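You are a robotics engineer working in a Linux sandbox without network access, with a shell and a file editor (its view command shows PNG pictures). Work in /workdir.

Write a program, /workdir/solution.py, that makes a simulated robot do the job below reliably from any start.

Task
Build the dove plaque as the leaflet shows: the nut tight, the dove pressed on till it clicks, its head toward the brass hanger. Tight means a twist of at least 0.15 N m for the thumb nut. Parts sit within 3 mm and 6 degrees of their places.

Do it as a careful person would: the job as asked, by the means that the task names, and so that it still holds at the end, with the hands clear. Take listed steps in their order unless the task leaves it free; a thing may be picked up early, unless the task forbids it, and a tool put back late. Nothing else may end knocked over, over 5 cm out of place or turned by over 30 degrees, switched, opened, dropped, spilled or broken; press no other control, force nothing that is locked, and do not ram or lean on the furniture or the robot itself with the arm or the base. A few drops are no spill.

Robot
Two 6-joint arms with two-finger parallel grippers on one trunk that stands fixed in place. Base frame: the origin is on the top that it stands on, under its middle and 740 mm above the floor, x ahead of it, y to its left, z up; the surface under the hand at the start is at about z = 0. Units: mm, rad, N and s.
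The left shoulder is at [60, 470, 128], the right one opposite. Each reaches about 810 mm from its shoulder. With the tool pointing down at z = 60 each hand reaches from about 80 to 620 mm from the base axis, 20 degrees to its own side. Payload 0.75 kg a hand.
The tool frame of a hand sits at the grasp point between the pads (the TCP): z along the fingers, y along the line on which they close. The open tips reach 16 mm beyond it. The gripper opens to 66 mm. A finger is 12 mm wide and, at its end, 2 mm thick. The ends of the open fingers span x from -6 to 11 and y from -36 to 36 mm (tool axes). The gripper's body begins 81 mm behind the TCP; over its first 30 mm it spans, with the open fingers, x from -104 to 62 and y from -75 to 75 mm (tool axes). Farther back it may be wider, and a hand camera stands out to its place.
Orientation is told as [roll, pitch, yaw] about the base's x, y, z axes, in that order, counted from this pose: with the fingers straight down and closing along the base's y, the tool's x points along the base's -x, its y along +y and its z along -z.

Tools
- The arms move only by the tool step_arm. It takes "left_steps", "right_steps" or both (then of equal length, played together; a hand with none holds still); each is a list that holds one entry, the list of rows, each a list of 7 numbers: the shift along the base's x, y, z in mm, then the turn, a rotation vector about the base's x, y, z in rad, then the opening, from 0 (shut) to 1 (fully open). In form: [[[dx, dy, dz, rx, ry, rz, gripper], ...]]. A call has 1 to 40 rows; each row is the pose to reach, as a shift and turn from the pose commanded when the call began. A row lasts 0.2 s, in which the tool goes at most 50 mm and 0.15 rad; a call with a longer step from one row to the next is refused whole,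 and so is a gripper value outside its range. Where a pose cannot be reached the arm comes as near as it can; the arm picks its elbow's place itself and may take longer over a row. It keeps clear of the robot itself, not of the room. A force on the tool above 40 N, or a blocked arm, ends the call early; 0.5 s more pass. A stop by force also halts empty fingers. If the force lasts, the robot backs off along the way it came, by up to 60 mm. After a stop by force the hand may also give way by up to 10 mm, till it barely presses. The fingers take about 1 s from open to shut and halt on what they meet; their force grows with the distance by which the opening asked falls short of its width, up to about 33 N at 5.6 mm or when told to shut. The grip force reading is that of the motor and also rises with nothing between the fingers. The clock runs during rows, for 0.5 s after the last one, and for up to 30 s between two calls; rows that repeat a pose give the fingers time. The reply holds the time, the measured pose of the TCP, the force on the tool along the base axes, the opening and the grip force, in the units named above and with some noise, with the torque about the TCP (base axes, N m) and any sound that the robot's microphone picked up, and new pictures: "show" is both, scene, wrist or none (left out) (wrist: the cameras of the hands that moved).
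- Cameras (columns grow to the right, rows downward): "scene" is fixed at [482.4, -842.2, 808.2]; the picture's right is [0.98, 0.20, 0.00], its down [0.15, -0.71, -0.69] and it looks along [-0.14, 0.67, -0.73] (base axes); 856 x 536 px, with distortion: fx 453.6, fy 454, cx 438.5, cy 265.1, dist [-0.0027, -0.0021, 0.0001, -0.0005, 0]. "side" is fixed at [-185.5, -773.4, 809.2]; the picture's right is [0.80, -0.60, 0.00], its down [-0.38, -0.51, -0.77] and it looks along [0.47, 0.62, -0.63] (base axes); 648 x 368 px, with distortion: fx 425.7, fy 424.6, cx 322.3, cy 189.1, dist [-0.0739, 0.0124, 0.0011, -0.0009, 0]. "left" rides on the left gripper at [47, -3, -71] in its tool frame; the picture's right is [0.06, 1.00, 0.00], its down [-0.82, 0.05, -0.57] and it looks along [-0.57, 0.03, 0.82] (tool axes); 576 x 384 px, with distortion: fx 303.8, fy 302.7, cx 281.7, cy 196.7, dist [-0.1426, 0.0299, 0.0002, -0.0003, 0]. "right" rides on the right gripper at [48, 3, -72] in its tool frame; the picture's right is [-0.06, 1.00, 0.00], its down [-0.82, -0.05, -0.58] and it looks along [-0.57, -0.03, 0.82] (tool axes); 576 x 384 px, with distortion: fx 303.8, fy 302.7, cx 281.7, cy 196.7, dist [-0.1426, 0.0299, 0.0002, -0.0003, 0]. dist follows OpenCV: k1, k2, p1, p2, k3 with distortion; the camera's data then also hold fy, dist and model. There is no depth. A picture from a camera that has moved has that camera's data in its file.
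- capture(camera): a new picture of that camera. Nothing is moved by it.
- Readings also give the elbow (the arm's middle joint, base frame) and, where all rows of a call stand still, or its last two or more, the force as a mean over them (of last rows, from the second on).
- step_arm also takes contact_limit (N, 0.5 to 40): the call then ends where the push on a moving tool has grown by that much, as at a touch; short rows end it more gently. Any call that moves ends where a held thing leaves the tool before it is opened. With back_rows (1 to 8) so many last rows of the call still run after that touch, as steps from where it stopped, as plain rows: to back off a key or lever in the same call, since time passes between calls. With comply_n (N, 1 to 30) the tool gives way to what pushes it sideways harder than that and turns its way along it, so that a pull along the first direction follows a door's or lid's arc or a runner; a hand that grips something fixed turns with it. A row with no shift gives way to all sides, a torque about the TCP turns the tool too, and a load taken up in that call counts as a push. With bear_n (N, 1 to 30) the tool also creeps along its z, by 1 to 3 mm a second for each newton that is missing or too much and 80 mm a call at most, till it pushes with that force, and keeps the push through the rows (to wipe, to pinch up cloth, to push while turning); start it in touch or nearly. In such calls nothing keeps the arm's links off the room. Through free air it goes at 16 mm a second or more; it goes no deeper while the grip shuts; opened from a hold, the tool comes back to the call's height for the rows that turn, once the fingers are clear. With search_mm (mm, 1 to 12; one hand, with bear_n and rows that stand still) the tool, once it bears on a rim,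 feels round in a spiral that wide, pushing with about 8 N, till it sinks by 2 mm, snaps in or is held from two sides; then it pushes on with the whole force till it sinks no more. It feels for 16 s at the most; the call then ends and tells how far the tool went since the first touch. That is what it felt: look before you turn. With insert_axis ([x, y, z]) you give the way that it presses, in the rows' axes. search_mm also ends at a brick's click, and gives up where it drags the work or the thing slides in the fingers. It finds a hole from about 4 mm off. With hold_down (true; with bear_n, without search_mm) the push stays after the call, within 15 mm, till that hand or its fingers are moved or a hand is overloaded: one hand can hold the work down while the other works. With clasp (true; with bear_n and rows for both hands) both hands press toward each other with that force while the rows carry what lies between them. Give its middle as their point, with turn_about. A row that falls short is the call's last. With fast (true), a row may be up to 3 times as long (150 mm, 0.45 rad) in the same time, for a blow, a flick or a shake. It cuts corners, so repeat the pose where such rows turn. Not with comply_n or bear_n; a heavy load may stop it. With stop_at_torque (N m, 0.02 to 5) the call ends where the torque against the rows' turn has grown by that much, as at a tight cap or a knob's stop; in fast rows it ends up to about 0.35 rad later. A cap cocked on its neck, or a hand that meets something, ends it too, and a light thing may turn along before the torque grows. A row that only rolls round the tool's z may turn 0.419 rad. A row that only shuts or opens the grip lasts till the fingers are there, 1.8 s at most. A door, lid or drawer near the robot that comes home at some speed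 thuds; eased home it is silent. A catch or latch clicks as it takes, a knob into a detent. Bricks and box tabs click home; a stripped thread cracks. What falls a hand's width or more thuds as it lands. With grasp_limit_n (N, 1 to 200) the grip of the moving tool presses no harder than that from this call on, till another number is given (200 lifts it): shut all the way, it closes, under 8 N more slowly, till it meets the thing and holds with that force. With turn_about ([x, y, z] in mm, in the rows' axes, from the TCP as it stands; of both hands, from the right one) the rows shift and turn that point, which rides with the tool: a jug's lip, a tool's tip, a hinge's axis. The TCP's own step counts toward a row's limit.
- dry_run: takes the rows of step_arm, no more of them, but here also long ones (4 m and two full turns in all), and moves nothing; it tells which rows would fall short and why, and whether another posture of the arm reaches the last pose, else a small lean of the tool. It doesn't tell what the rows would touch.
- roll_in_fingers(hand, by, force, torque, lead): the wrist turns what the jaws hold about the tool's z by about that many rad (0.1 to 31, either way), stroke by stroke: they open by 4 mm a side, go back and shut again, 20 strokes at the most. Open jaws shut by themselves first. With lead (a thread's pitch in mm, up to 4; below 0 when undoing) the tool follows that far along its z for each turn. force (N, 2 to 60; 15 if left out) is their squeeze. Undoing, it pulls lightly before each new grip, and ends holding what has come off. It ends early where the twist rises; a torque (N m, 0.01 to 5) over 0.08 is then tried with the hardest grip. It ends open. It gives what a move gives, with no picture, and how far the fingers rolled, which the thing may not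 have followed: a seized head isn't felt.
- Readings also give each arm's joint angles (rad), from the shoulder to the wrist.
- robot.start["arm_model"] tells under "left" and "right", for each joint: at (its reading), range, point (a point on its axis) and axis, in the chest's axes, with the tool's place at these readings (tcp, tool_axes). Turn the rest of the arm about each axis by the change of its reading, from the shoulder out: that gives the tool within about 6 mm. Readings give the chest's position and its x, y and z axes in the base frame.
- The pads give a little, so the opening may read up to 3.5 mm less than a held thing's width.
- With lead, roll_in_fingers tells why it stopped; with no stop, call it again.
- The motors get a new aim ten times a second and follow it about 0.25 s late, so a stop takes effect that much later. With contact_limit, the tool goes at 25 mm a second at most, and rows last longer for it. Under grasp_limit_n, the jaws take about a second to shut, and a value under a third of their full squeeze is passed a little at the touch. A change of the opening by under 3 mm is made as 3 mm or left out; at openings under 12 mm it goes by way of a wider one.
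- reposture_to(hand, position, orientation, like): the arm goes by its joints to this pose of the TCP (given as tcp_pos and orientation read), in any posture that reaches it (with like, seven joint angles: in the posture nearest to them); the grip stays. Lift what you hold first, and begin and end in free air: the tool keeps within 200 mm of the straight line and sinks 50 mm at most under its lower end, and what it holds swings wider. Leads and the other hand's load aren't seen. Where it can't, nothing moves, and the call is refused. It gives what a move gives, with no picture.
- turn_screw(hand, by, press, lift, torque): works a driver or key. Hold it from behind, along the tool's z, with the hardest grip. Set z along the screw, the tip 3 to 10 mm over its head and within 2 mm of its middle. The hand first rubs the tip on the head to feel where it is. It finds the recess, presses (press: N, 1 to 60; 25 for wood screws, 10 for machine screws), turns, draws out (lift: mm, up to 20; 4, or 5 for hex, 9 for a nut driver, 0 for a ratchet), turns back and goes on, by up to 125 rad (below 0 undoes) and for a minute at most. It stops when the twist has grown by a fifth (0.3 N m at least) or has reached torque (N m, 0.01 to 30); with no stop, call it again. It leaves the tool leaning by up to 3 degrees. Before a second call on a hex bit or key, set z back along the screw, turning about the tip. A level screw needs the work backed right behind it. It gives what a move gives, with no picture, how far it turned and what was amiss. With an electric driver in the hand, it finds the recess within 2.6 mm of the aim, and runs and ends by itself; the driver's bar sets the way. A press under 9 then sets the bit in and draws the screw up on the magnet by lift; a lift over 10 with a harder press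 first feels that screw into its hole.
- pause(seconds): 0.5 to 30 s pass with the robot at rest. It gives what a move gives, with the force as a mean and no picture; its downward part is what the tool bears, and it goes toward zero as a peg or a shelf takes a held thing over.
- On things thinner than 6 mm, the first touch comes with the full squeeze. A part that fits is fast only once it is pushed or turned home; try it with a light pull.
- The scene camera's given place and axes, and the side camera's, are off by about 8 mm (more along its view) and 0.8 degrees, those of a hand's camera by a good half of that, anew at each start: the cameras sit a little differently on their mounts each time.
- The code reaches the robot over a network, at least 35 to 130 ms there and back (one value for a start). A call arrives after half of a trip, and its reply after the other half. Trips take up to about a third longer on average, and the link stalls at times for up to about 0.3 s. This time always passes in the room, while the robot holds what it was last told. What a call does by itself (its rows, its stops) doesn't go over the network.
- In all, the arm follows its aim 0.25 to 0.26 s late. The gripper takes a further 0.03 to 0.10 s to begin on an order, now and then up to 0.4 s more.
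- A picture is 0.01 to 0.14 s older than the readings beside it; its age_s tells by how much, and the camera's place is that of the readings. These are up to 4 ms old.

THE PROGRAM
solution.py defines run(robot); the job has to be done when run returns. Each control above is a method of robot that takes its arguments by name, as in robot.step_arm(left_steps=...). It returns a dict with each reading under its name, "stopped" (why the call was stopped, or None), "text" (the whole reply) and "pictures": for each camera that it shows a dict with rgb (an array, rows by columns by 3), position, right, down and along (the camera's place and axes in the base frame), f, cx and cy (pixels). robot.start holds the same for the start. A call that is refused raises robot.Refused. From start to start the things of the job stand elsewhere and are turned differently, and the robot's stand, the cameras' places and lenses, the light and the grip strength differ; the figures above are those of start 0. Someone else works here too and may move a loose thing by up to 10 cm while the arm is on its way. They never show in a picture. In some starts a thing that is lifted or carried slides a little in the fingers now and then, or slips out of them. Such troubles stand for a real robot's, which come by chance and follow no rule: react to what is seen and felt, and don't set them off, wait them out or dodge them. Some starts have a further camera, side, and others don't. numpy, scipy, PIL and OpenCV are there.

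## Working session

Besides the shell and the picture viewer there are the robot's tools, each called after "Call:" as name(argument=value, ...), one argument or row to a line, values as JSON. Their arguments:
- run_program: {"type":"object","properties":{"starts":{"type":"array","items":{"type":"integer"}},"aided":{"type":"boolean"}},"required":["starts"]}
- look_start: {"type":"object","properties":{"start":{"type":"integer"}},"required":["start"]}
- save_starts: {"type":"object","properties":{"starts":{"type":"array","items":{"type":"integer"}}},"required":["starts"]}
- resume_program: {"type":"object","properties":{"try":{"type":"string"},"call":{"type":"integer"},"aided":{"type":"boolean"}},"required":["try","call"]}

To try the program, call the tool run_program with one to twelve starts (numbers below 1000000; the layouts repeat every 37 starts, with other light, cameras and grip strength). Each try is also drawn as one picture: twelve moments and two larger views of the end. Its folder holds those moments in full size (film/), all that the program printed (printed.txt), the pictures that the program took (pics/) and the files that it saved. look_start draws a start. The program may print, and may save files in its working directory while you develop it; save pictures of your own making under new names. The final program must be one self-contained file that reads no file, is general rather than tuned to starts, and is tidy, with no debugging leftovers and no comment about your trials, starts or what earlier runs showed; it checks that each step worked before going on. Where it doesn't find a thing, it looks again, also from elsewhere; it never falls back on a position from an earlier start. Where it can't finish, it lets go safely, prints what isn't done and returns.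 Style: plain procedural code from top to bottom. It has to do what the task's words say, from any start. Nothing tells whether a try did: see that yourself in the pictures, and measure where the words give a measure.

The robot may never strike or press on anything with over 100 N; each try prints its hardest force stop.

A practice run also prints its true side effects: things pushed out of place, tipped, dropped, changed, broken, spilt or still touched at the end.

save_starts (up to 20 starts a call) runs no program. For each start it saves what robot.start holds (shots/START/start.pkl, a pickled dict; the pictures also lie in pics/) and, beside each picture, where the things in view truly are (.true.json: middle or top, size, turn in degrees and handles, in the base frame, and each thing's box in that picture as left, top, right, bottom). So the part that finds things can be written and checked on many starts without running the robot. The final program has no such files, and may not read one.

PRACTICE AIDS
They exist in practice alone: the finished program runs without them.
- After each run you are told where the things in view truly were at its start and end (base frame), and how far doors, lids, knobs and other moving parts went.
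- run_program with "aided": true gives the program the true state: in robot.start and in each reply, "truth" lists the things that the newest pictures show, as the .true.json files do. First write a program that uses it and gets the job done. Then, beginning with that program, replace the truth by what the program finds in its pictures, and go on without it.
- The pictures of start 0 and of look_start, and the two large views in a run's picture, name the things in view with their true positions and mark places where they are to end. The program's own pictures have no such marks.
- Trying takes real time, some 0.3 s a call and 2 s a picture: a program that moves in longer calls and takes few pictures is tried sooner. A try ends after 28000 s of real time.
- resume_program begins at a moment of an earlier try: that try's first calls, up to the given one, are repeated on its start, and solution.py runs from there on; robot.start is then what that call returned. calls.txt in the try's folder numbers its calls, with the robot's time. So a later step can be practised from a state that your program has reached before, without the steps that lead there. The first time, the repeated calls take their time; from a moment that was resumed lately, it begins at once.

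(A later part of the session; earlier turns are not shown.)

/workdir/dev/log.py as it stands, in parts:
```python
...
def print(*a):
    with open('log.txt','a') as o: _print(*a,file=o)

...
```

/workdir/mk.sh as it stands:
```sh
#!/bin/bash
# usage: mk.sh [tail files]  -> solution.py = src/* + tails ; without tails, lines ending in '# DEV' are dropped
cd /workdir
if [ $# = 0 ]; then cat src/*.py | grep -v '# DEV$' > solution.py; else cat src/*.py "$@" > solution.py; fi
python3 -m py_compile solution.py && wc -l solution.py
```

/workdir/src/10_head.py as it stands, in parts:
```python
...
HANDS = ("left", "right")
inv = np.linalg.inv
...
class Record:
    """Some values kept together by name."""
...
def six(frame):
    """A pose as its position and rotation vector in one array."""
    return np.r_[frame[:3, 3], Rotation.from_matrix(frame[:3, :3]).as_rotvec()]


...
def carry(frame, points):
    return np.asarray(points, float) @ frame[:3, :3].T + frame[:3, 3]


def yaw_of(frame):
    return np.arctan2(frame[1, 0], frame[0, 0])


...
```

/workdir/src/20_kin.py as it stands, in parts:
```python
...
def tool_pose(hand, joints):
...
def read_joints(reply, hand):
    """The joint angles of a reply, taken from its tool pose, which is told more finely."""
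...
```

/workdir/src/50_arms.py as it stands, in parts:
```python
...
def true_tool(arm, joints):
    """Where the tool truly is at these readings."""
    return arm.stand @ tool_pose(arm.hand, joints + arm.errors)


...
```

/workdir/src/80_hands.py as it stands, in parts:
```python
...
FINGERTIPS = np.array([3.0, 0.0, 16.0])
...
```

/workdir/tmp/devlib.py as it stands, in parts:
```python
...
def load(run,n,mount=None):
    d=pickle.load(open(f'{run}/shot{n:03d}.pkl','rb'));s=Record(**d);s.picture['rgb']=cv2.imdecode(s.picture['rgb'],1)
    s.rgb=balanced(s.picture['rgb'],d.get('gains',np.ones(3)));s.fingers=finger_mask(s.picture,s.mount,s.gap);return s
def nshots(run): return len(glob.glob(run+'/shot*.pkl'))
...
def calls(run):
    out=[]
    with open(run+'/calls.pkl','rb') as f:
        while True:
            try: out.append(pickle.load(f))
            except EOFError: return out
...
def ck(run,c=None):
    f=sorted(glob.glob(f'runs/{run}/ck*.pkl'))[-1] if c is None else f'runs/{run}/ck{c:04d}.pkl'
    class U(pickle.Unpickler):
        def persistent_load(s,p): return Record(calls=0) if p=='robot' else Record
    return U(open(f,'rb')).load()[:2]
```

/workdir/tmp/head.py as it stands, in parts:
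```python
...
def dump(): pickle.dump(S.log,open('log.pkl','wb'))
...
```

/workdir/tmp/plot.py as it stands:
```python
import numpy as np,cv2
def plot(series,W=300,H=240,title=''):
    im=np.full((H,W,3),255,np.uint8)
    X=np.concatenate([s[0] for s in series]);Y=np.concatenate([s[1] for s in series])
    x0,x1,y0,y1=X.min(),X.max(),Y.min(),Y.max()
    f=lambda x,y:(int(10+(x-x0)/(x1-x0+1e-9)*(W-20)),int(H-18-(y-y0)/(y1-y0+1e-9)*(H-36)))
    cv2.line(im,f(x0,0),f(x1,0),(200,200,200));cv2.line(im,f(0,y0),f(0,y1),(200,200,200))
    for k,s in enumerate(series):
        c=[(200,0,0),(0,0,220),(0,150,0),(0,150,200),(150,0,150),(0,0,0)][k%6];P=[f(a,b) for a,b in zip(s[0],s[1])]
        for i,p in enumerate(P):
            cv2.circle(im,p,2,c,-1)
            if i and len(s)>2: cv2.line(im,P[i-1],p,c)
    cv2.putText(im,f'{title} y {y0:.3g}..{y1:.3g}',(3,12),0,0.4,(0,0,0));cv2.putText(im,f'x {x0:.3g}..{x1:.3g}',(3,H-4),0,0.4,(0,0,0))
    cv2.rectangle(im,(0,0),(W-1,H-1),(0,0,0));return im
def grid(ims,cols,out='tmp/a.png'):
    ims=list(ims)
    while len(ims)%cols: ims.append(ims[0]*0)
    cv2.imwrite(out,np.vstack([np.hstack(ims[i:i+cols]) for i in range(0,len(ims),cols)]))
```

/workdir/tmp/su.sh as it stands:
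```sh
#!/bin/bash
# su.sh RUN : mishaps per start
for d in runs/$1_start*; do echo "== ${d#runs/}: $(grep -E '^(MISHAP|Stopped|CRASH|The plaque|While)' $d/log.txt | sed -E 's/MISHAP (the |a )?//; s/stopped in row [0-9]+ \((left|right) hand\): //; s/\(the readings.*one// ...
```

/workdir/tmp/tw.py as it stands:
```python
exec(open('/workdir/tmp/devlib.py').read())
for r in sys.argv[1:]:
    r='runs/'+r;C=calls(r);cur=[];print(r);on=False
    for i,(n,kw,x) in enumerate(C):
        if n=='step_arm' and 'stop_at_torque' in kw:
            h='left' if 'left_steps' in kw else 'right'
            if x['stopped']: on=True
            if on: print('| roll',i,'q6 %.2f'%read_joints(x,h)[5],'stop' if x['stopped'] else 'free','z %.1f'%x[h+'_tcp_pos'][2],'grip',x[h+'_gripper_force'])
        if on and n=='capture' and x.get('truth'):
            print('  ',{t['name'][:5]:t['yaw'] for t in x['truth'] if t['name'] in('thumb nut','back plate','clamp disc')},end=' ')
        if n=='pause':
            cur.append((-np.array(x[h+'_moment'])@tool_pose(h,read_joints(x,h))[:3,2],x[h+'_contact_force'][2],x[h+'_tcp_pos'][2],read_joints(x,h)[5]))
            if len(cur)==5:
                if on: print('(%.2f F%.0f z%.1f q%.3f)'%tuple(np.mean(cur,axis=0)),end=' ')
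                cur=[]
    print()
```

```bash
cd /workdir && cat > tmp/fr.py <<'E'
exec(open('/workdir/tmp/devlib.py').read())
def jac(h,q):
    T=tool_pose(h,q);J=[]
    for j in range(6):
        d=np.zeros(6);d[j]=1e-5;U=tool_pose(h,q+d);J.append(np.r_[(U[:3,3]-T[:3,3])/1000,six(U@inv(T))[3:]]/1e-5)
    return np.array(J)
for r in sorted(glob.glob('runs/06[45]*')):
    C=calls(r)
    for h in HANDS:
        R=[];p=None
        for n,kw,x in C:
            if h+'_moment' not in x: continue
            q=read_joints(x,h)
            if p is not None and n=='step_arm' and h+'_steps' in kw and x[h+'_tcp_pos'][2]>90 and x[h+'_finger_gap']>30:
                T=tool_pose(h,q);R.append(np.r_[jac(h,q)@np.r_[x[h+'_contact_force'],x[h+'_moment']],q-p,np.hypot(*T[:2,2])])
            p=q
        R=np.array(R);f=lambda j,m:np.mean((-R[:,j]*np.sign(R[:,6+j]))[m&(abs(R[:,6+j])>0.05)])
        print(r[-4:],h[0],'f6 %.3f'%f(5,R[:,12]>-1),'f5 down %.3f lean %.3f (sin %.2f)'%(f(4,R[:,12]<0.2),f(4,R[:,12]>0.45),R[R[:,12]>0.45,12].mean()),'f1 %.2f f2 %.2f f3 %.2f'%tuple(f(j,R[:,12]>-1) for j in range(3)))
E
python3 tmp/fr.py 2>&1 | grep -v Warn
```

```text
2007 l f6 0.014 f5 down -0.706 lean 0.692 (sin 0.67) f1 0.26 f2 -0.11 f3 2.53
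2007 r f6 0.017 f5 down -0.721 lean -0.086 (sin 0.65) f1 0.21 f2 0.05 f3 2.07
2018 l f6 0.004 f5 down -0.636 lean 0.001 (sin 0.69) f1 0.17 f2 -0.37 f3 2.79
2018 r f6 0.024 f5 down -0.594 lean -0.577 (sin 0.69) f1 0.26 f2 -0.17 f3 2.98
2021 l f6 0.004 f5 down -0.735 lean 0.456 (sin 0.67) f1 0.18 f2 -0.19 f3 3.19
2021 r f6 0.020 f5 down -0.789 lean 0.963 (sin 0.66) f1 0.16 f2 -0.16 f3 2.79
2041 l f6 0.015 f5 down 0.530 lean -0.873 (sin 0.65) f1 0.24 f2 -0.14 f3 2.72
2041 r f6 0.010 f5 down -0.466 lean 0.476 (sin 0.67) f1 0.08 f2 -0.13 f3 2.93
2042 l f6 0.024 f5 down -0.971 lean -1.702 (sin 0.70) f1 0.29 f2 -0.73 f3 3.59
2042 r f6 0.022 f5 down -0.642 lean -0.738 (sin 0.68) f1 0.19 f2 -0.50 f3 2.86
2083 l f6 0.015 f5 down -0.256 lean 0.283 (sin 0.68) f1 0.05 f2 -0.12 f3 2.52
2083 r f6 0.018 f5 down -0.147 lean 0.426 (sin 0.67) f1 0.18 f2 0.00 f3 1.73
2094 l f6 0.014 f5 down -0.280 lean -1.879 (sin 0.62) f1 0.16 f2 -0.57 f3 3.14
2094 r f6 0.023 f5 down -0.656 lean 0.470 (sin 0.67) f1 0.13 f2 -0.05 f3 2.63
2104 l f6 0.018 f5 down -0.298 lean -2.151 (sin 0.65) f1 0.23 f2 -0.75 f3 3.73
2104 r f6 0.018 f5 down 0.313 lean 0.922 (sin 0.67) f1 0.06 f2 0.01 f3 2.10
2108 l f6 0.020 f5 down -0.214 lean -1.947 (sin 0.61) f1 0.14 f2 -0.66 f3 3.23
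2108 r f6 0.018 f5 down -0.409 lean -0.256 (sin 0.68) f1 0.15 f2 -0.02 f3 2.67
2114 l f6 0.018 f5 down -0.430 lean -0.146 (sin 0.68) f1 0.10 f2 -0.38 f3 2.71
2114 r f6 0.013 f5 down -0.326 lean -0.220 (sin 0.67) f1 0.13 f2 0.05 f3 2.60
2133 l f6 0.013 f5 down -0.214 lean 0.552 (sin 0.67) f1 0.13 f2 -0.20 f3 2.67
2133 r f6 0.013 f5 down -0.405 lean 0.497 (sin 0.67) f1 0.22 f2 0.01 f3 2.04
2136 l f6 0.005 f5 down 0.140 lean -0.194 (sin 0.68) f1 0.14 f2 -0.20 f3 2.88
2136 r f6 0.017 f5 down 0.105 lean 0.550 (sin 0.68) f1 0.15 f2 -0.07 f3 3.15
2016 l f6 0.027 f5 down -0.093 lean 0.305 (sin 0.67) f1 0.22 f2 0.03 f3 2.24
2016 r f6 0.018 f5 down -0.764 lean 0.510 (sin 0.68) f1 0.21 f2 -0.07 f3 2.24
2021 l f6 0.016 f5 down -0.121 lean -0.087 (sin 0.69) f1 0.21 f2 -0.13 f3 2.86
2021 r f6 0.015 f5 down -0.868 lean -0.151 (sin 0.69) f1 0.15 f2 -0.22 f3 2.85
2027 l f6 0.011 f5 down -0.696 lean 0.558 (sin 0.67) f1 0.22 f2 -0.42 f3 3.23
2027 r f6 0.010 f5 down -0.729 lean 0.840 (sin 0.68) f1 0.13 f2 -0.03 f3 2.36
2042 l f6 0.022 f5 down 0.155 lean -1.429 (sin 0.67) f1 0.25 f2 -0.29 f3 3.36
2042 r f6 0.031 f5 down -0.417 lean 0.207 (sin 0.68) f1 0.16 f2 -0.04 f3 2.49
2049 l f6 0.010 f5 down -0.418 lean -0.143 (sin 0.68) f1 0.11 f2 -0.53 f3 3.07
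2049 r f6 0.031 f5 down -0.451 lean -0.942 (sin 0.67) f1 0.18 f2 0.03 f3 2.72
2064 l f6 0.016 f5 down -0.182 lean 0.498 (sin 0.67) f1 0.23 f2 -0.14 f3 3.19
2064 r f6 0.014 f5 down -0.176 lean 0.276 (sin 0.67) f1 0.16 f2 -0.02 f3 2.87
2089 l f6 0.004 f5 down -0.578 lean -0.560 (sin 0.68) f1 0.19 f2 -0.27 f3 3.17
2089 r f6 0.018 f5 down -0.370 lean -0.422 (sin 0.70) f1 0.16 f2 0.03 f3 2.62
2103 l f6 0.022 f5 down -0.720 lean -1.857 (sin 0.70) f1 0.27 f2 -0.57 f3 3.43
2103 r f6 0.023 f5 down -0.269 lean -0.054 (sin 0.69) f1 0.25 f2 -0.11 f3 2.43
2105 l f6 0.016 f5 down -0.691 lean 0.352 (sin 0.67) f1 0.23 f2 -0.34 f3 2.92
2105 r f6 0.012 f5 down 0.044 lean 0.435 (sin 0.67) f1 0.18 f2 0.07 f3 2.75
2108 l f6 0.025 f5 down -0.477 lean -1.470 (sin 0.65) f1 0.14 f2 -0.51 f3 3.31
2108 r f6 0.015 f5 down -0.211 lean -0.603 (sin 0.68) f1 0.17 f2 -0.00 f3 2.64
2128 l f6 0.020 f5 down -0.374 lean -0.261 (sin 0.65) f1 0.20 f2 -0.02 f3 2.42
2128 r f6 0.017 f5 down -0.442 lean -0.797 (sin 0.65) f1 0.20 f2 -0.20 f3 2.61
2133 l f6 0.025 f5 down -0.453 lean 0.250 (sin 0.67) f1 0.17 f2 -0.17 f3 2.47
2133 r f6 0.020 f5 down -0.615 lean 0.578 (sin 0.67) f1 0.23 f2 0.01 f3 2.05
```

```bash
cd /workdir && ./mk.sh dev/log.py
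```

```text
2204 solution.py
```

Call:
run_program(
  starts=[5001,5010,5004,5008],
  aided=true,
)

```text
start 5001: the program ran to its end; ended at 2075 s after 1264 calls; force stops 0; side effects: none; picture: runs/067_start5001/film.png
truly, at the start (base frame, mm): back plate middle [387.0, -11.0, 31.0], turned 73.0 degrees; long ray middle [472.0, 206.0, 6.0], turned -94.0 degrees; long ray middle [272.0, 163.0, 6.0], turned 16.0 degrees; long ray middle [322.0, 366.0, 6.0], turned -166.0 degrees; long ray middle [318.0, 242.0, 6.0], turned -171.0 degrees; long ray middle [418.0, 194.0, 6.0], turned 100.0 degrees; long ray middle [549.0, 234.0, 6.0], turned 104.0 degrees; short ray middle [582.0, -349.0, 6.0], turned -87.0 degrees; short ray middle [237.0, -461.0, 6.0], turned -36.0 degrees; short ray middle [196.0, -253.0, 6.0], turned 68.0 degrees; short ray middle [332.0, -385.0, 6.0], turned -52.0 degrees; short ray middle [396.0, -202.0, 6.0], turned 62.0 degrees; short ray middle [460.0, -299.0, 6.0], turned 14.0 degrees; clamp disc middle [567.0, -535.0, 9.0], turned -142.0 degrees; thumb nut middle [189.0, -116.0, 6.0], turned 170.0 degrees; wooden dove middle [502.0, 426.0, 9.0], turned 70.0 degrees
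truly, at the end (base frame, mm): back plate middle [194.0, 7.0, 31.0], turned 91.0 degrees; long ray middle [291.0, 52.0, 15.0], turned 31.0 degrees; long ray middle [141.0, -37.0, 15.0], turned -150.0 degrees; long ray middle [140.0, 50.0, 15.0], turned 151.0 degrees; long ray middle [215.0, 95.0, 15.0], turned 91.0 degrees; long ray middle [292.0, -35.0, 15.0], turned -29.0 degrees; long ray middle [217.0, -80.0, 15.0], turned -89.0 degrees; short ray middle [181.0, -54.0, 15.0], turned -120.0 degrees; short ray middle [251.0, 70.0, 15.0], turned 61.0 degrees; short ray middle [253.0, -54.0, 15.0], turned -59.0 degrees; short ray middle [145.0, 7.0, 15.0], turned -180.0 degrees; short ray middle [288.0, 8.0, 15.0], turned 1.0 degrees; short ray middle [180.0, 69.0, 15.0], turned 121.0 degrees; clamp disc middle [216.0, 7.0, 30.0], turned -61.0 degrees; thumb nut middle [216.0, 8.0, 44.0], turned 86.0 degrees; wooden dove middle [219.0, 8.0, 62.0], turned 90.0 degrees

start 5010: the program ran to its end; ended at 1701 s after 908 calls; force stops 0; side effects: none; picture: runs/067_start5010/film.png
truly, at the start (base frame, mm): back plate middle [349.0, -12.0, 31.0], turned -101.0 degrees; long ray middle [194.0, 185.0, 6.0], turned -20.0 degrees; long ray middle [432.0, 280.0, 6.0], turned -16.0 degrees; long ray middle [399.0, 392.0, 6.0], turned 53.0 degrees; long ray middle [371.0, 188.0, 6.0], turned -126.0 degrees; long ray middle [288.0, 293.0, 6.0], turned 100.0 degrees; long ray middle [564.0, 302.0, 6.0], turned 96.0 degrees; short ray middle [208.0, -154.0, 6.0], turned -13.0 degrees; short ray middle [310.0, -315.0, 6.0], turned -106.0 degrees; short ray middle [14.0, -137.0, 6.0], turned -125.0 degrees; short ray middle [345.0, -193.0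, 6.0], turned 28.0 degrees; short ray middle [251.0, -341.0, 6.0], turned -94.0 degrees; short ray middle [437.0, -263.0, 6.0], turned 124.0 degrees; clamp disc middle [483.0, -465.0, 9.0], turned 26.0 degrees; thumb nut middle [181.0, -270.0, 6.0], turned -2.0 degrees; wooden dove middle [578.0, 426.0, 9.0], turned -8.0 degrees
truly, at the end (base frame, mm): back plate middle [245.0, -11.0, 31.0], turned -93.0 degrees; long ray middle [218.0, -97.0, 15.0], turned -93.0 degrees; long ray middle [150.0, 39.0, 15.0], turned 147.0 degrees; long ray middle [301.0, 30.0, 15.0], turned 27.0 degrees; long ray middle [228.0, 78.0, 15.0], turned 86.0 degrees; long ray middle [145.0, -48.0, 15.0], turned -153.0 degrees; long ray middle [296.0, -57.0, 15.0], turned -33.0 degrees; short ray middle [263.0, 50.0, 15.0], turned 56.0 degrees; short ray middle [184.0, -69.0, 15.0], turned -123.0 degrees; short ray middle [151.0, -5.0, 15.0], turned 176.0 degrees; short ray middle [295.0, -13.0, 15.0], turned -3.0 degrees; short ray middle [255.0, -73.0, 15.0], turned -63.0 degrees; short ray middle [191.0, 54.0, 15.0], turned 117.0 degrees; clamp disc middle [223.0, -9.0, 30.0], turned 101.0 degrees; thumb nut middle [223.0, -9.0, 44.0], turned 4.0 degrees; wooden dove middle [221.0, -9.0, 62.0], turned -93.0 degrees

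start 5004: the program ran to its end; ended at 1714 s after 913 calls; force stops 0; side effects: none; picture: runs/067_start5004/film.png
truly, at the start (base frame, mm): back plate middle [378.0, 37.0, 31.0], turned -79.0 degrees; long ray middle [240.0, 238.0, 6.0], turned -44.0 degrees; long ray middle [80.0, 126.0, 6.0], turned -55.0 degrees; long ray middle [72.0, 323.0, 6.0], turned 23.0 degrees; long ray middle [361.0, 192.0, 6.0], turned 12.0 degrees; long ray middle [356.0, 305.0, 6.0], turned 98.0 degrees; long ray middle [451.0, 244.0, 6.0], turned -94.0 degrees; short ray middle [203.0, -314.0, 6.0], turned -34.0 degrees; short ray middle [176.0, -80.0, 6.0], turned 28.0 degrees; short ray middle [275.0, -184.0, 6.0], turned 101.0 degrees; short ray middle [181.0, 43.0, 6.0], turned 117.0 degrees; short ray middle [497.0, -216.0, 6.0], turned -97.0 degrees; short ray middle [355.0, -144.0, 6.0], turned -13.0 degrees; clamp disc middle [639.0, -305.0, 9.0], turned -129.0 degrees; thumb nut middle [340.0, -209.0, 6.0], turned 135.0 degrees; wooden dove middle [429.0, 387.0, 9.0], turned 96.0 degrees
truly, at the end (base frame, mm): back plate middle [243.0, -10.0, 31.0], turned -103.0 degrees; long ray middle [138.0, -31.0, 15.0], turned -163.0 degrees; long ray middle [158.0, 55.0, 15.0], turned 137.0 degrees; long ray middle [286.0, -64.0, 15.0], turned -43.0 degrees; long ray middle [202.0, -90.0, 15.0], turned -103.0 degrees; long ray middle [241.0, 80.0, 15.0], turned 77.0 degrees; long ray middle [305.0, 21.0, 15.0], turned 17.0 degrees; short ray middle [201.0, 63.0, 15.0], turned 107.0 degrees; short ray middle [270.0, 47.0, 15.0], turned 47.0 degrees; short ray middle [152.0, 12.0, 15.0], turned 166.0 degrees; short ray middle [291.0, -21.0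, 15.0], turned -13.0 degrees; short ray middle [173.0, -57.0, 15.0], turned -133.0 degrees; short ray middle [243.0, -73.0, 15.0], turned -73.0 degrees; clamp disc middle [221.0, -5.0, 30.0], turned -64.0 degrees; thumb nut middle [222.0, -5.0, 44.0], turned 141.0 degrees; wooden dove middle [219.0, -5.0, 62.0], turned -103.0 degrees

start 5008: the program ran to its end; ended at 1544 s after 816 calls; force stops 0; side effects: none; picture: runs/067_start5008/film.png
truly, at the start (base frame, mm): back plate middle [350.0, 13.0, 31.0], turned 2.0 degrees; long ray middle [148.0, 90.0, 6.0], turned -110.0 degrees; long ray middle [269.0, 272.0, 6.0], turned -11.0 degrees; long ray middle [233.0, 441.0, 6.0], turned 155.0 degrees; long ray middle [429.0, 200.0, 6.0], turned -16.0 degrees; long ray middle [438.0, 271.0, 6.0], turned -10.0 degrees; long ray middle [346.0, 339.0, 6.0], turned 4.0 degrees; short ray middle [227.0, -346.0, 6.0], turned -65.0 degrees; short ray middle [77.0, -114.0, 6.0], turned 8.0 degrees; short ray middle [184.0, -33.0, 6.0], turned 9.0 degrees; short ray middle [231.0, -148.0, 6.0], turned -160.0 degrees; short ray middle [450.0, -188.0, 6.0], turned -51.0 degrees; short ray middle [306.0, -237.0, 6.0], turned 84.0 degrees; clamp disc middle [422.0, -359.0, 9.0], turned 51.0 degrees; thumb nut middle [77.0, -324.0, 6.0], turned -105.0 degrees; wooden dove middle [513.0, 413.0, 9.0], turned 8.0 degrees
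truly, at the end (base frame, mm): back plate middle [212.0, 16.0, 31.0], turned 25.0 degrees; long ray middle [215.0, -91.0, 15.0], turned -94.0 degrees; long ray middle [300.0, 34.0, 15.0], turned 25.0 degrees; long ray middle [149.0, 46.0, 15.0], turned 145.0 degrees; long ray middle [142.0, -41.0, 15.0], turned -154.0 degrees; long ray middle [228.0, 83.0, 15.0], turned 85.0 degrees; long ray middle [293.0, -53.0, 15.0], turned -34.0 degrees; short ray middle [191.0, 61.0, 15.0], turned 115.0 degrees; short ray middle [150.0, 2.0, 15.0], turned 176.0 degrees; short ray middle [292.0, -9.0, 15.0], turned -4.0 degrees; short ray middle [262.0, 55.0, 15.0], turned 56.0 degrees; short ray middle [181.0, -62.0, 15.0], turned -125.0 degrees; short ray middle [252.0, -68.0, 15.0], turned -64.0 degrees; clamp disc middle [221.0, -4.0, 30.0], turned 102.0 degrees; thumb nut middle [221.0, -4.0, 44.0], turned -112.0 degrees; wooden dove middle [222.0, -6.0, 62.0], turned 25.0 degrees
```

```bash
cd /workdir && tmp/su.sh 067 | cut -c1-400; python3 tmp/tw.py $(ls runs | grep ^067) 2>&1 | sed -E 's/ q-[0-9.]+\)/)/g; s/ grip.*//' | cut -c1-330
```

```text
== 067_start5001: nut does not get tight@938;The plaque is built.;
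== 067_start5004: fingers did not shut on the short@93;long notflat@321;long otherwise@326;The plaque is built.;
== 067_start5008: The plaque is built.;
== 067_start5010: fingers did not shut on the short@66;long cannot be put in as it is held@257;The plaque is built.;
runs/067_start5001
| roll 699 q6 -1.26 stop z 63.4
(0.21 F12 z61.9) (0.20 F7 z61.7) (0.16 F10 z61.6) (0.13 F10 z61.3) | roll 737 q6 -2.23 stop z 60.4
(0.29 F12 z61.2) (0.26 F11 z61.0) (0.26 F11 z60.6) (0.23 F10 z60.4) (0.22 F10 z60.2) (0.19 F10 z60.0) (0.15 F9 z59.8) (0.11 F9 z59.5) | roll 796 q6 -2.18 stop z 58.7
(0.31 F11 z59.9) | roll 816 q6 -1.34 stop z 57.8
(0.14 F11 z62.2) (0.10 F11 z62.0) (0.06 F11 z61.8) | roll 845 q6 -2.41 stop z 60.9
(0.14 F13 z62.0) (0.10 F12 z61.9) (0.05 F7 z61.7) | roll 875 q6 -2.42 stop z 61.3
(0.13 F10 z62.7) (0.09 F9 z62.3) (0.02 F14 z62.1) | roll 905 q6 -2.42 stop z 61.6
(0.12 F9 z61.8) (0.11 F11 z61.6) (0.07 F9 z61.6) | roll 935 q6 -2.42 stop z 60.9
(0.14 F13 z62.2) (0.07 F12 z62.0) (0.10 F12 z61.7) | roll 965 q6 -2.41 stop z 61.6
(0.13 F12 z61.7) (0.13 F13 z61.5) (0.04 F11 z61.1) | roll 995 q6 -2.42 stop z 60.7
(0.13 F11 z62.5) (0.13 F10 z62.3) (0.08 F10 z62.1) | roll 1025 q6 -2.44 stop z 61.9
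(0.10 F8 z62.8) (0.03 F12 z62.6) (0.08 F15 z62.4) | roll 1054 q6 -2.42 stop z 61.7
(0.10 F11 z64.4) (0.08 F9 z64.2) (0.09 F11 z64.0) | roll 1083 q6 -2.42 stop z 63.8
(0.12 F11 z61.1) (0.08 F9 z60.9) (0.06 F9 z60.8) | roll 1115 q6 -2.41 stop z 60.0
(0.12 F10 z61.8) (0.10 F11 z61.6) (0.10 F10 z61.3) | roll 1145 q6 -2.41 stop z 60.9
(0.16 F10 z63.6) (0.11 F9 z63.3) (0.06 F8 z63.3) | roll 1175 q6 -2.41 stop z 61.4
(0.14 F8 z62.5) (0.10 F9 z62.3) (0.05 F13 z61.7) | roll 1204 q6 -2.41 stop z 60.3
(0.23 F12 z62.7) (0.32 F9 z62.5) 
runs/067_start5004
| roll 836 q6 -1.52 stop z 55.8
(0.06 F11 z55.2) (0.18 F12 z55.1) (0.27 F9 z55.0) (0.33 F12 z54.9) 
runs/067_start5008
| roll 723 q6 -1.26 stop z 58.6
(0.17 F14 z59.3) (0.17 F13 z59.1) (0.15 F13 z58.9) (0.10 F12 z58.8) | roll 758 q6 -2.26 stop z 57.5
(0.32 F11 z59.8) 
runs/067_start5010
| roll 747 q6 -1.46 stop z 60.9
(0.14 F11 z61.8) (0.13 F11 z61.7) (0.06 F9 z61.6) | roll 777 q6 -2.39 stop z 61.2
(0.17 F9 z60.0) (0.16 F9 z59.7) (0.11 F12 z59.4) | roll 806 q6 -2.31 stop z 58.4
(0.21 F8 z61.0) (0.28 F11 z60.8) (0.21 F14 z60.1) (0.15 F15 z59.7) (0.17 F12 z59.9) (0.12 F12 z59.6) | roll 853 q6 -2.24 stop z 58.7
(0.31 F11 z60.6) 
```

```bash
cd /workdir && cat > tmp/tw2.py <<'E'
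exec(open('/workdir/tmp/devlib.py').read())
r='runs/'+sys.argv[1];a,b=map(int,sys.argv[2:4]);C=calls(r);S={}
for n in range(nshots(r)):
    d=pickle.load(open(f'{r}/shot{n:03d}.pkl','rb'));S[d['call']]=(n,d['truth'])
h=[('left' if 'left_steps' in kw else 'right') for n,kw,x in C if 'stop_at_torque' in kw][-1]
for i in range(a,min(b,len(C))):
    n,kw,x=C[i]
    if n=='capture':
        print('\n',i,'shot',S[i][0],{t['name'][:5]:(t['yaw'],t['centre'][:2] if 'plate' in t['name'] else t['foot_top_z'][0]) for t in S[i][1] if t['name'] in('thumb nut','back plate','clamp disc')})
    elif h+'_moment' in x and x[h+'_gripper_force']>10:
        q=read_joints(x,h);m=-np.array(x[h+'_moment'])@tool_pose(h,q)[:3,2]
        if n=='pause': print('%.2f'%m,end=' ')
        else: print('| q%.3f z%.1f g%.1f F%s %.2f:'%(q[5],x[h+'_tcp_pos'][2],x[h+'_finger_gap'],np.round(x[h+'_contact_force']).astype(int).tolist(),m),end=' ')
E
python3 tmp/tw2.py 067_start5001 680 900; python3 tmp/tw2.py 067_start5001 900 1235 | grep shot
```

```text
| q-2.602 z64.3 g26.2 F[3, 10, 17] -0.03: | q-2.576 z64.3 g26.2 F[-2, -8, 10] 0.13: 0.07 0.06 0.09 0.07 0.06 | q-2.544 z64.3 g26.2 F[3, 8, 15] 0.09: 0.09 0.09 0.07 0.08 0.05 | q-2.510 z64.3 g26.2 F[-3, -8, 8] 0.09: 0.06 0.08 0.09 0.09 0.08 | q-1.258 z63.4 g26.2 F[1, 2, 0] -0.16: | q-1.261 z63.4 g26.2 F[2, 4, 0] -0.16: 
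 704 shot 131 {'back ': (80.0, [195.0, 13.0]), 'clamp': (-71.0, 21.0), 'thumb': (131.0, 39.0)}
| q-2.603 z62.0 g26.9 F[-5, -16, 0] -0.02: | q-2.602 z62.0 g26.9 F[2, 4, 12] 0.02: | q-2.584 z61.9 g26.9 F[2, 5, 11] 0.21: 0.24 0.24 0.18 0.20 0.19 | q-2.544 z61.7 g26.9 F[-4, -13, 7] 0.25: 0.22 0.22 0.19 0.19 0.17 | q-2.511 z61.6 g26.9 F[-2, -3, 9] 0.24: 0.18 0.16 0.16 0.15 0.15 | q-2.471 z61.3 g26.9 F[-2, -4, 10] 0.17: 0.14 0.14 0.15 0.09 0.10 | q-2.226 z60.4 g26.2 F[4, 8, 2] -0.21: | q-2.237 z60.4 g26.2 F[-2, -6, -2] -0.14: 
 742 shot 132 {'back ': (85.0, [195.0, 12.0]), 'clamp': (-67.0, 21.0), 'thumb': (127.0, 39.0)}
| q-2.603 z61.3 g26.9 F[1, 1, 4] 0.04: | q-2.606 z61.3 g26.9 F[2, 3, 12] -0.00: | q-2.594 z61.2 g26.9 F[0, 0, 11] 0.31: 0.34 0.31 0.27 0.27 0.25 | q-2.557 z61.0 g26.9 F[0, 1, 12] 0.36: 0.28 0.29 0.24 0.25 0.26 | q-2.518 z60.6 g26.9 F[1, 1, 12] 0.33: 0.28 0.27 0.25 0.26 0.26 | q-2.480 z60.4 g26.9 F[-1, -1, 9] 0.26: 0.28 0.24 0.24 0.20 0.19 | q-2.447 z60.2 g26.9 F[0, 0, 9] 0.24: 0.19 0.22 0.21 0.22 0.23 | q-2.406 z60.0 g26.9 F[-3, -8, 10] 0.21: 0.20 0.17 0.17 0.20 0.18 | q-2.372 z59.8 g26.7 F[-2, -5, 8] 0.18: 0.14 0.13 0.18 0.16 0.13 | q-2.338 z59.6 g26.7 F[-3, -5, 9] 0.14: 0.09 0.12 0.09 0.10 0.12 | q-2.185 z58.7 g26.5 F[2, 6, 2] -0.15: | q-2.192 z58.7 g26.2 F[2, 7, 3] -0.19: 
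 801 shot 133 {'back ': (84.0, [195.0, 13.0]), 'clamp': (-67.0, 21.0), 'thumb': (125.0, 39.0)}
| q-2.602 z60.0 g26.7 F[2, 7, 6] 0.12: | q-2.601 z60.0 g26.7 F[1, -1, 11] 0.14: | q-2.594 z59.9 g26.9 F[-2, -4, 10] 0.39: 0.37 0.35 0.32 0.26 0.25 | q-1.344 z57.8 g26.5 F[1, 4, 4] -0.22: | q-1.349 z57.8 g26.2 F[1, 5, 3] -0.17: 
 821 shot 134 {'back ': (82.0, [195.0, 13.0]), 'clamp': (-69.0, 21.0), 'thumb': (77.0, 39.0)}
| q-2.600 z62.4 g26.9 F[-1, 1, 4] -0.00: | q-2.600 z62.4 g26.9 F[-5, -13, 8] 0.02: | q-2.577 z62.2 g26.7 F[1, 2, 10] 0.18: 0.14 0.14 0.15 0.11 0.15 | q-2.541 z62.1 g26.5 F[0, 3, 10] 0.13: 0.11 0.12 0.09 0.08 0.11 | q-2.503 z61.9 g26.5 F[0, 2, 10] 0.13: 0.04 0.11 0.06 0.07 0.05 | q-2.407 z60.9 g26.5 F[1, 5, 1] -0.21: | q-2.410 z60.9 g26.2 F[2, 5, 0] -0.21: 
 850 shot 135 {'back ': (82.0, [195.0, 12.0]), 'clamp': (-69.0, 21.0), 'thumb': (77.0, 39.0)}
| q-2.611 z62.1 g26.9 F[-3, -8, 1] -0.05: | q-2.609 z62.1 g26.9 F[1, 3, 11] 0.02: | q-2.584 z62.1 g26.7 F[2, 7, 12] 0.17: 0.14 0.16 0.15 0.11 0.14 | q-2.551 z61.9 g26.7 F[2, 4, 9] 0.11: 0.14 0.12 0.09 0.06 0.08 | q-2.510 z61.7 g26.5 F[-4, -10, 6] 0.07: 0.07 0.05 0.02 0.07 0.03 | q-2.423 z61.3 g26.2 F[0, 2, 0] -0.19: | q-2.428 z61.3 g26.0 F[3, 6, 2] -0.18: 
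 880 shot 136 {'back ': (83.0, [195.0, 12.0]), 'clamp': (-69.0, 21.0), 'thumb': (78.0, 39.0)}
| q-2.621 z62.9 g26.9 F[-1, 0, 3] -0.00: | q-2.620 z62.9 g26.9 F[-3, -9, 11] -0.02: | q-2.596 z62.7 g26.7 F[-1, -8, 10] 0.11: 0.13 0.12 0.14 0.11 0.12 | q-2.555 z62.3 g26.5 F[-4, -11, 9] 0.12: 0.12 0.11 0.07 0.05 0.09 | q-2.520 z62.1 g26.5 F[1, 4, 13] 0.06:  910 shot 137 {'back ': (83.0, [195.0, 10.0]), 'clamp': (-68.0, 21.0), 'thumb': (78.0, 39.0)}
 940 shot 138 {'back ': (83.0, [196.0, 10.0]), 'clamp': (-68.0, 21.0), 'thumb': (79.0, 39.0)}
 970 shot 139 {'back ': (82.0, [196.0, 10.0]), 'clamp': (-70.0, 21.0), 'thumb': (77.0, 39.0)}
 1000 shot 140 {'back ': (82.0, [197.0, 10.0]), 'clamp': (-69.0, 21.0), 'thumb': (78.0, 39.0)}
 1030 shot 141 {'back ': (83.0, [197.0, 9.0]), 'clamp': (-69.0, 21.0), 'thumb': (78.0, 39.0)}
 1059 shot 142 {'back ': (83.0, [197.0, 10.0]), 'clamp': (-68.0, 21.0), 'thumb': (79.0, 39.0)}
 1088 shot 143 {'back ': (82.0, [196.0, 11.0]), 'clamp': (-69.0, 21.0), 'thumb': (78.0, 39.0)}
 1120 shot 144 {'back ': (82.0, [196.0, 11.0]), 'clamp': (-69.0, 21.0), 'thumb': (78.0, 39.0)}
 1150 shot 145 {'back ': (82.0, [195.0, 12.0]), 'clamp': (-70.0, 21.0), 'thumb': (78.0, 39.0)}
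 1180 shot 146 {'back ': (82.0, [195.0, 11.0]), 'clamp': (-69.0, 21.0), 'thumb': (78.0, 39.0)}
 1209 shot 147 {'back ': (91.0, [194.0, 8.0]), 'clamp': (-61.0, 21.0), 'thumb': (86.0, 39.0)}
 1232 shot 148 {'back ': (90.0, [194.0, 8.0]), 'clamp': (-61.0, 21.0), 'thumb': (86.0, 39.0)}
```

```bash
cd /workdir && grep -n -i "nut" src/30_models.py src/80_hands.py | cut -c1-200; cat > tmp/tw3.py <<'E'
exec(open('/workdir/tmp/devlib.py').read())
import os
R=[]
for r in sorted(sum((glob.glob('runs/'+p+'*') for p in sys.argv[2:]),[])):
    C=calls(r);I=[i for i,(n,kw,x) in enumerate(C) if 'stop_at_torque' in kw]
    if not I: continue
    h='left' if 'left_steps' in C[I[-1]][1] else 'right';S={}
    for f in sorted(glob.glob(r+'/shot*.pkl'))[::-1]:
        d=pickle.load(open(f,'rb'));S[d['call']]={t['name'][:4]:t for t in d['truth'] or []}
        if d['call']<I[0]-30: break
    caps=sorted(c for c in S if 'thum' in S[c] and 'back' in S[c]);arm=[a for a in ck(r[5:])[0] if a.hand==h][0]
    for a,b in zip(caps,caps[1:]):
        seq=[];stop=None
        for n,kw,x in C[a+1:b]:
            if h+'_moment' not in x or x[h+'_gripper_force']<10: continue
            q=read_joints(x,h);m=-np.array(x[h+'_moment'])@tool_pose(h,q)[:3,2];T=true_tool(arm,q)
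            seq.append((n=='pause',('stop_at_torque' in kw)*(1+bool(x['stopped'])),yaw_of(T),x[h+'_finger_gap'],m,carry(T,FINGERTIPS)[2],q[5]))
        if not seq or not np.array(seq)[:,:2].any(): continue
        R.append(Record(run=r[5:],call=a,nut=(S[a]['thum']['yaw'],S[b]['thum']['yaw']),plate=(S[a]['back']['yaw'],S[b]['back']['yaw']),seq=np.array(seq)).__dict__)
pickle.dump(R,open(sys.argv[1],'wb'))
E
python3 tmp/tw3.py tmp/tw3.pkl 055 056 064 065 067; cat > tmp/tw4.py <<'E'
import pickle,numpy as np
np.set_printoptions(precision=2,suppress=True,linewidth=200)
R=pickle.load(open('/workdir/tmp/tw3.pkl','rb'));print(len(R))
ph=np.array([np.radians(r['nut'][0])-r['seq'][0,2] for r in R]);g=np.array([r['seq'][0,3] for r in R])
for n in (4,6,8,10,12,16,18,20,24):
    z=np.mean((g-g.mean())*np.exp(1j*n*ph));print(n,'%.2f %.0f'%(2*abs(z),np.degrees(np.angle(z))/n),end=' | ')
print(g.std(),g.min(),g.max())
E
python3 tmp/tw4.py
```

```text
src/30_models.py:3:# disc and the nut, under the dove's socket, and at the dovetail's end of a ray. Its x points to
src/30_models.py:13:RAY_HEIGHT, DISC_HEIGHT, NUT_HEIGHT = 12.0, 18.0, 11.0
src/30_models.py:81:    "nut": [prism(ellipse(13.8, 13.8, 24), 0, NUT_HEIGHT, GOLD)],
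src/30_models.py:94:    "nut": [(0, 14)],
src/80_hands.py:13:    "nut": Record(spot=(0, 0, 2), width=27.5, opening=44, turns=ANY_TURN),
src/80_hands.py:167:    play = 0.01 if kind == "nut" else 0.06
512
4 0.04 -44 | 6 0.05 24 | 8 0.03 -10 | 10 0.02 7 | 12 0.41 -0 | 16 0.02 1 | 18 0.06 -8 | 20 0.01 -2 | 24 0.04 6 | 0.2990758649336984 26.0 27.1
```

```bash
cd /workdir && cat > tmp/tw4.py <<'E'
import pickle,numpy as np
np.set_printoptions(precision=2,suppress=True,linewidth=200)
R=pickle.load(open('/workdir/tmp/tw3.pkl','rb'));w=lambda a,p=360:(a+p/2)%p-p/2
rows=[]
for i,r in enumerate(R):
    s=r['seq'];P=s[s[:,0]>0]
    if not len(P) or not any(x['run']==r['run'] and (x['seq'][:,1]==2).any() for x in R[:i]): continue
    m=P[:,4].reshape(-1,5).mean(1);ph=w(r['nut'][0]-np.degrees(s[0,2]),30)
    rows.append((ph,'%s ph %3.0f g %.1f tip %.1f nut %4.0f plate %4.0f hand %4.0f %s %s'%(r['run'][-4:],ph,s[0,3],s[0,5],w(r['nut'][1]-r['nut'][0]-r['plate'][1]+r['plate'][0]),w(r['plate'][1]-r['plate'][0]),-np.degrees(s[-1,6]-s[0,6]),['END ','free','stop'][int(s[:,1].max())],' '.join('%02.0f'%(100*x) for x in m))))
for _,l in sorted(rows): print(l)
E
python3 tmp/tw4.py
```

```text
2103 ph -15 g 26.4 tip 39.7 nut  -18 plate  -42 hand  -65 stop 30
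t121 ph -14 g 26.1 tip 44.0 nut    0 plate    0 hand   -1 END  35
t120 ph -14 g 26.2 tip 42.0 nut    0 plate    0 hand   -1 END  29
t238 ph -14 g 26.2 tip 42.1 nut   -1 plate    0 hand   -1 END  34
2104 ph -14 g 26.3 tip 42.6 nut  -13 plate    0 hand  -12 END  23 25 26 28 25 28 34
2042 ph -13 g 26.2 tip 43.9 nut   -1 plate    0 hand   -1 END  32
2016 ph -12 g 26.2 tip 42.8 nut   -3 plate    0 hand   -3 END  26 34
2108 ph -11 g 26.4 tip 43.3 nut   -1 plate    0 hand    0 END  32
t237 ph -11 g 26.3 tip 43.6 nut   -1 plate    1 hand    0 END  38
2105 ph -11 g 26.4 tip 43.0 nut   -1 plate    0 hand   -0 END  34
2021 ph -11 g 26.3 tip 42.9 nut   -1 plate    0 hand   -0 END  33
2108 ph -11 g 26.4 tip 41.5 nut   -1 plate    0 hand   -0 END  31
2027 ph -11 g 26.2 tip 43.4 nut   -1 plate    0 hand   -0 END  30
t124 ph -11 g 26.4 tip 40.7 nut    0 plate    0 hand   -0 END  35
2007 ph -11 g 26.6 tip 42.6 nut   -6 plate    0 hand   -5 END  27 26 27 30
t236 ph -11 g 26.4 tip 42.4 nut    0 plate    0 hand   -0 END  39
2128 ph -11 g 26.5 tip 41.0 nut   -6 plate   -1 hand   -7 END  27 27 28 31
t119 ph  -9 g 26.5 tip 43.4 nut   -1 plate    0 hand   -3 END  26 31
2133 ph  -9 g 26.5 tip 43.3 nut   -1 plate    0 hand   -1 END  32
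t233 ph  -8 g 26.2 tip 43.8 nut   -1 plate    0 hand   -0 END  35
t245 ph  -8 g 26.5 tip 43.8 nut  -15 plate    0 hand  -17 END  24 22 23 24 26 26 26 28 29
2094 ph  -7 g 26.6 tip 41.1 nut    0 plate    0 hand   -0 END  33
5010 ph  -7 g 26.6 tip 42.4 nut    0 plate    0 hand    0 END  31
5001 ph  -7 g 26.7 tip 39.0 nut  -46 plate   -2 hand  -72 stop 31
2133 ph  -6 g 26.7 tip 40.7 nut   -4 plate    1 hand   -5 END  24 23 30
5001 ph  -5 g 26.9 tip 40.4 nut   -1 plate   -1 hand  -24 stop 29 26 26 23 22 19 15 11
t132 ph  -5 g 26.7 tip 42.8 nut   -2 plate    1 hand   -0 END  33
t255 ph  -5 g 26.8 tip 42.1 nut    0 plate    0 hand   -1 END  29
t254 ph  -5 g 26.8 tip 42.2 nut    0 plate    0 hand   -1 END  31
2041 ph  -4 g 26.8 tip 41.5 nut   -1 plate    0 hand   -0 END  31
2018 ph  -4 g 26.8 tip 41.9 nut    0 plate    0 hand   -1 END  32
t140 ph  -4 g 26.9 tip 40.3 nut   -1 plate    0 hand   -1 END  30
5008 ph  -4 g 26.9 tip 42.9 nut    0 plate    0 hand   -0 END  32
t229 ph  -3 g 27.0 tip 43.1 nut    0 plate    0 hand   -1 END  31
rt77 ph  -3 g 27.0 tip 42.2 nut    0 plate    0 hand   -1 END  31
2094 ph  -3 g 27.0 tip 41.5 nut   -1 plate   -3 hand  -24 stop 24 23 20 19 16 18 15 11
2105 ph  -3 g 26.9 tip 41.5 nut  -13 plate    5 hand  -26 stop 23 28 27 24 22 20 17 17 16 14
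2018 ph  -3 g 26.8 tip 43.0 nut   -1 plate   -1 hand  -20 stop 26 25 27 18 23 15 16 08
5010 ph  -3 g 26.9 tip 42.8 nut   -1 plate   -3 hand  -23 stop 21 28 21 15 17 12
2089 ph  -2 g 27.0 tip 41.7 nut    0 plate    0 hand   -1 END  30
2041 ph  -2 g 26.8 tip 42.4 nut  -12 plate   10 hand  -20 stop 27 21 18 20 18 19 14 10
2018 ph  -1 g 26.8 tip 44.1 nut   -8 plate    7 hand  -19 stop 22 21 20 23 14 17 06
2042 ph  -1 g 26.8 tip 42.1 nut   -2 plate    0 hand   -3 END  25 31
2094 ph  -1 g 27.0 tip 41.2 nut    0 plate   -2 hand  -19 stop 21 24 24 21 17 14
5001 ph  -1 g 26.9 tip 41.1 nut   -9 plate    5 hand  -21 stop 21 20 16 13
2049 ph  -1 g 26.9 tip 40.5 nut    0 plate    0 hand   -1 END  30
t254 ph  -1 g 26.9 tip 43.4 nut   -1 plate   -3 hand  -20 stop 25 23 20 17 11
5008 ph  -0 g 26.9 tip 42.5 nut  -10 plate    7 hand  -19 stop 17 17 15 10
t229 ph  -0 g 27.0 tip 42.5 nut   -8 plate    5 hand  -19 stop 25 23 22 17 09
t254 ph  -0 g 26.9 tip 41.9 nut    0 plate    0 hand  -17 stop 25 21 21 20 15 09
t236 ph   0 g 27.0 tip 43.8 nut   -1 plate  -10 hand  -28 stop 27 21 21 20 20 13
2133 ph   0 g 27.0 tip 43.8 nut  -15 plate    6 hand  -25 stop 19 23 19 08
t254 ph   0 g 26.9 tip 43.5 nut    0 plate   -1 hand  -16 stop 25 22 16 17 07
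2089 ph   0 g 27.0 tip 43.3 nut   -6 plate    3 hand  -19 stop 25 17 18 17 13
2064 ph   0 g 27.1 tip 42.9 nut  -18 plate    1 hand  -33 stop 21 18 18 15 11
5010 ph   0 g 26.9 tip 41.9 nut   -7 plate    4 hand  -19 stop 17 16 11
t254 ph   1 g 26.9 tip 40.6 nut   -6 plate    5 hand  -16 stop 22 19 20 15 11
rt77 ph   1 g 27.0 tip 42.6 nut  -10 plate    7 hand  -18 stop 19 19 16 08
t121 ph   2 g 27.0 tip 41.2 nut  -19 plate    2 hand  -30 stop 17 08 13
t124 ph   2 g 26.9 tip 40.7 nut  -15 plate    2 hand  -27 stop 11 17 13
t236 ph   4 g 26.9 tip 41.8 nut   -8 plate    5 hand  -16 stop 16 14 12
2094 ph   4 g 27.0 tip 42.0 nut  -10 plate    5 hand  -17 stop 13 12 13
5001 ph   5 g 26.9 tip 40.9 nut    1 plate    0 hand  -11 stop 13 13 04
5001 ph   5 g 26.9 tip 41.1 nut    0 plate    1 hand  -10 stop 14 10 05
5001 ph   5 g 26.9 tip 42.0 nut    0 plate    0 hand  -11 stop 13 09 02
5001 ph   5 g 26.9 tip 41.5 nut    0 plate    0 hand  -11 stop 14 10 06
5001 ph   5 g 26.9 tip 42.9 nut    0 plate    0 hand  -11 stop 16 11 06
5001 ph   6 g 26.9 tip 41.8 nut   -1 plate    9 hand  -10 stop 14 10 05
5001 ph   6 g 26.7 tip 40.3 nut    0 plate    0 hand  -11 stop 12 08 06
5001 ph   6 g 26.7 tip 41.0 nut    1 plate    0 hand  -11 stop 12 11 07
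5001 ph   6 g 26.9 tip 41.8 nut   -1 plate    1 hand  -10 stop 13 13 08
5001 ph   6 g 26.7 tip 41.1 nut    0 plate    0 hand  -11 stop 12 10 10
t168 ph   6 g 26.5 tip 43.5 nut   -8 plate    0 hand  -21 END  09 11 15 18 20 22 25 26 26 26 30
5001 ph   6 g 26.7 tip 42.1 nut    1 plate    0 hand  -10 stop 10 03 08
5010 ph   6 g 26.6 tip 43.6 nut  -13 plate    7 hand  -15 stop 14 13 06
2094 ph   6 g 26.6 tip 42.2 nut  -10 plate    8 hand  -12 stop 13 09 10
5001 ph   7 g 26.7 tip 41.4 nut   -1 plate   -1 hand  -11 stop 14 07 10
t236 ph   7 g 26.9 tip 41.9 nut   -8 plate    4 hand  -15 stop 14 09 11
t136 ph   7 g 26.7 tip 41.9 nut   -2 plate    0 hand  -11 END  19 12 18 25 23 39
t237 ph   7 g 26.6 tip 42.1 nut  -20 plate    2 hand  -28 stop 07 07 14
5001 ph   7 g 26.7 tip 43.8 nut    0 plate   -1 hand  -10 stop 10 08 09
t128 ph   8 g 26.7 tip 42.2 nut   -1 plate    0 hand   -9 END  15 10 17 23 30
t141 ph   9 g 26.5 tip 42.9 nut   -8 plate    0 hand  -15 END  07 08 21 16 26 27 28 31
t240 ph   9 g 26.2 tip 43.6 nut   -2 plate    0 hand  -10 END  06 12 18 23 24 33
2114 ph  10 g 26.5 tip 42.4 nut    0 plate    0 hand   -6 END  03 09 19 31
2083 ph  10 g 26.4 tip 44.1 nut   -8 plate    0 hand  -17 END  02 13 18 18 23 28 25 28 31
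t253 ph  10 g 26.6 tip 42.6 nut   -1 plate    0 hand   -7 END  11 15 24 32
2021 ph  11 g 26.3 tip 42.8 nut   -1 plate    0 hand   -6 END  09 20 23 34
t241 ph  11 g 26.3 tip 42.2 nut   -1 plate    0 hand   -5 END  14 21 30
5004 ph  11 g 26.4 tip 41.8 nut   -1 plate    0 hand   -7 END  06 18 27 33
t123 ph  13 g 26.3 tip 41.8 nut   -1 plate    0 hand   -5 END  23 26 33
t249 ph  13 g 26.2 tip 42.4 nut   -1 plate    0 hand   -5 END  17 25 33
5001 ph  13 g 26.2 tip 41.7 nut    1 plate   -1 hand   -3 END  23 32
2136 ph  13 g 26.2 tip 43.3 nut   -1 plate    0 hand   -2 END  21 30
2064 ph  14 g 26.1 tip 43.3 nut   -1 plate    0 hand   -5 END  23 28 33
2103 ph  15 g 26.4 tip 42.5 nut    0 plate    0 hand   -0 END  30
```

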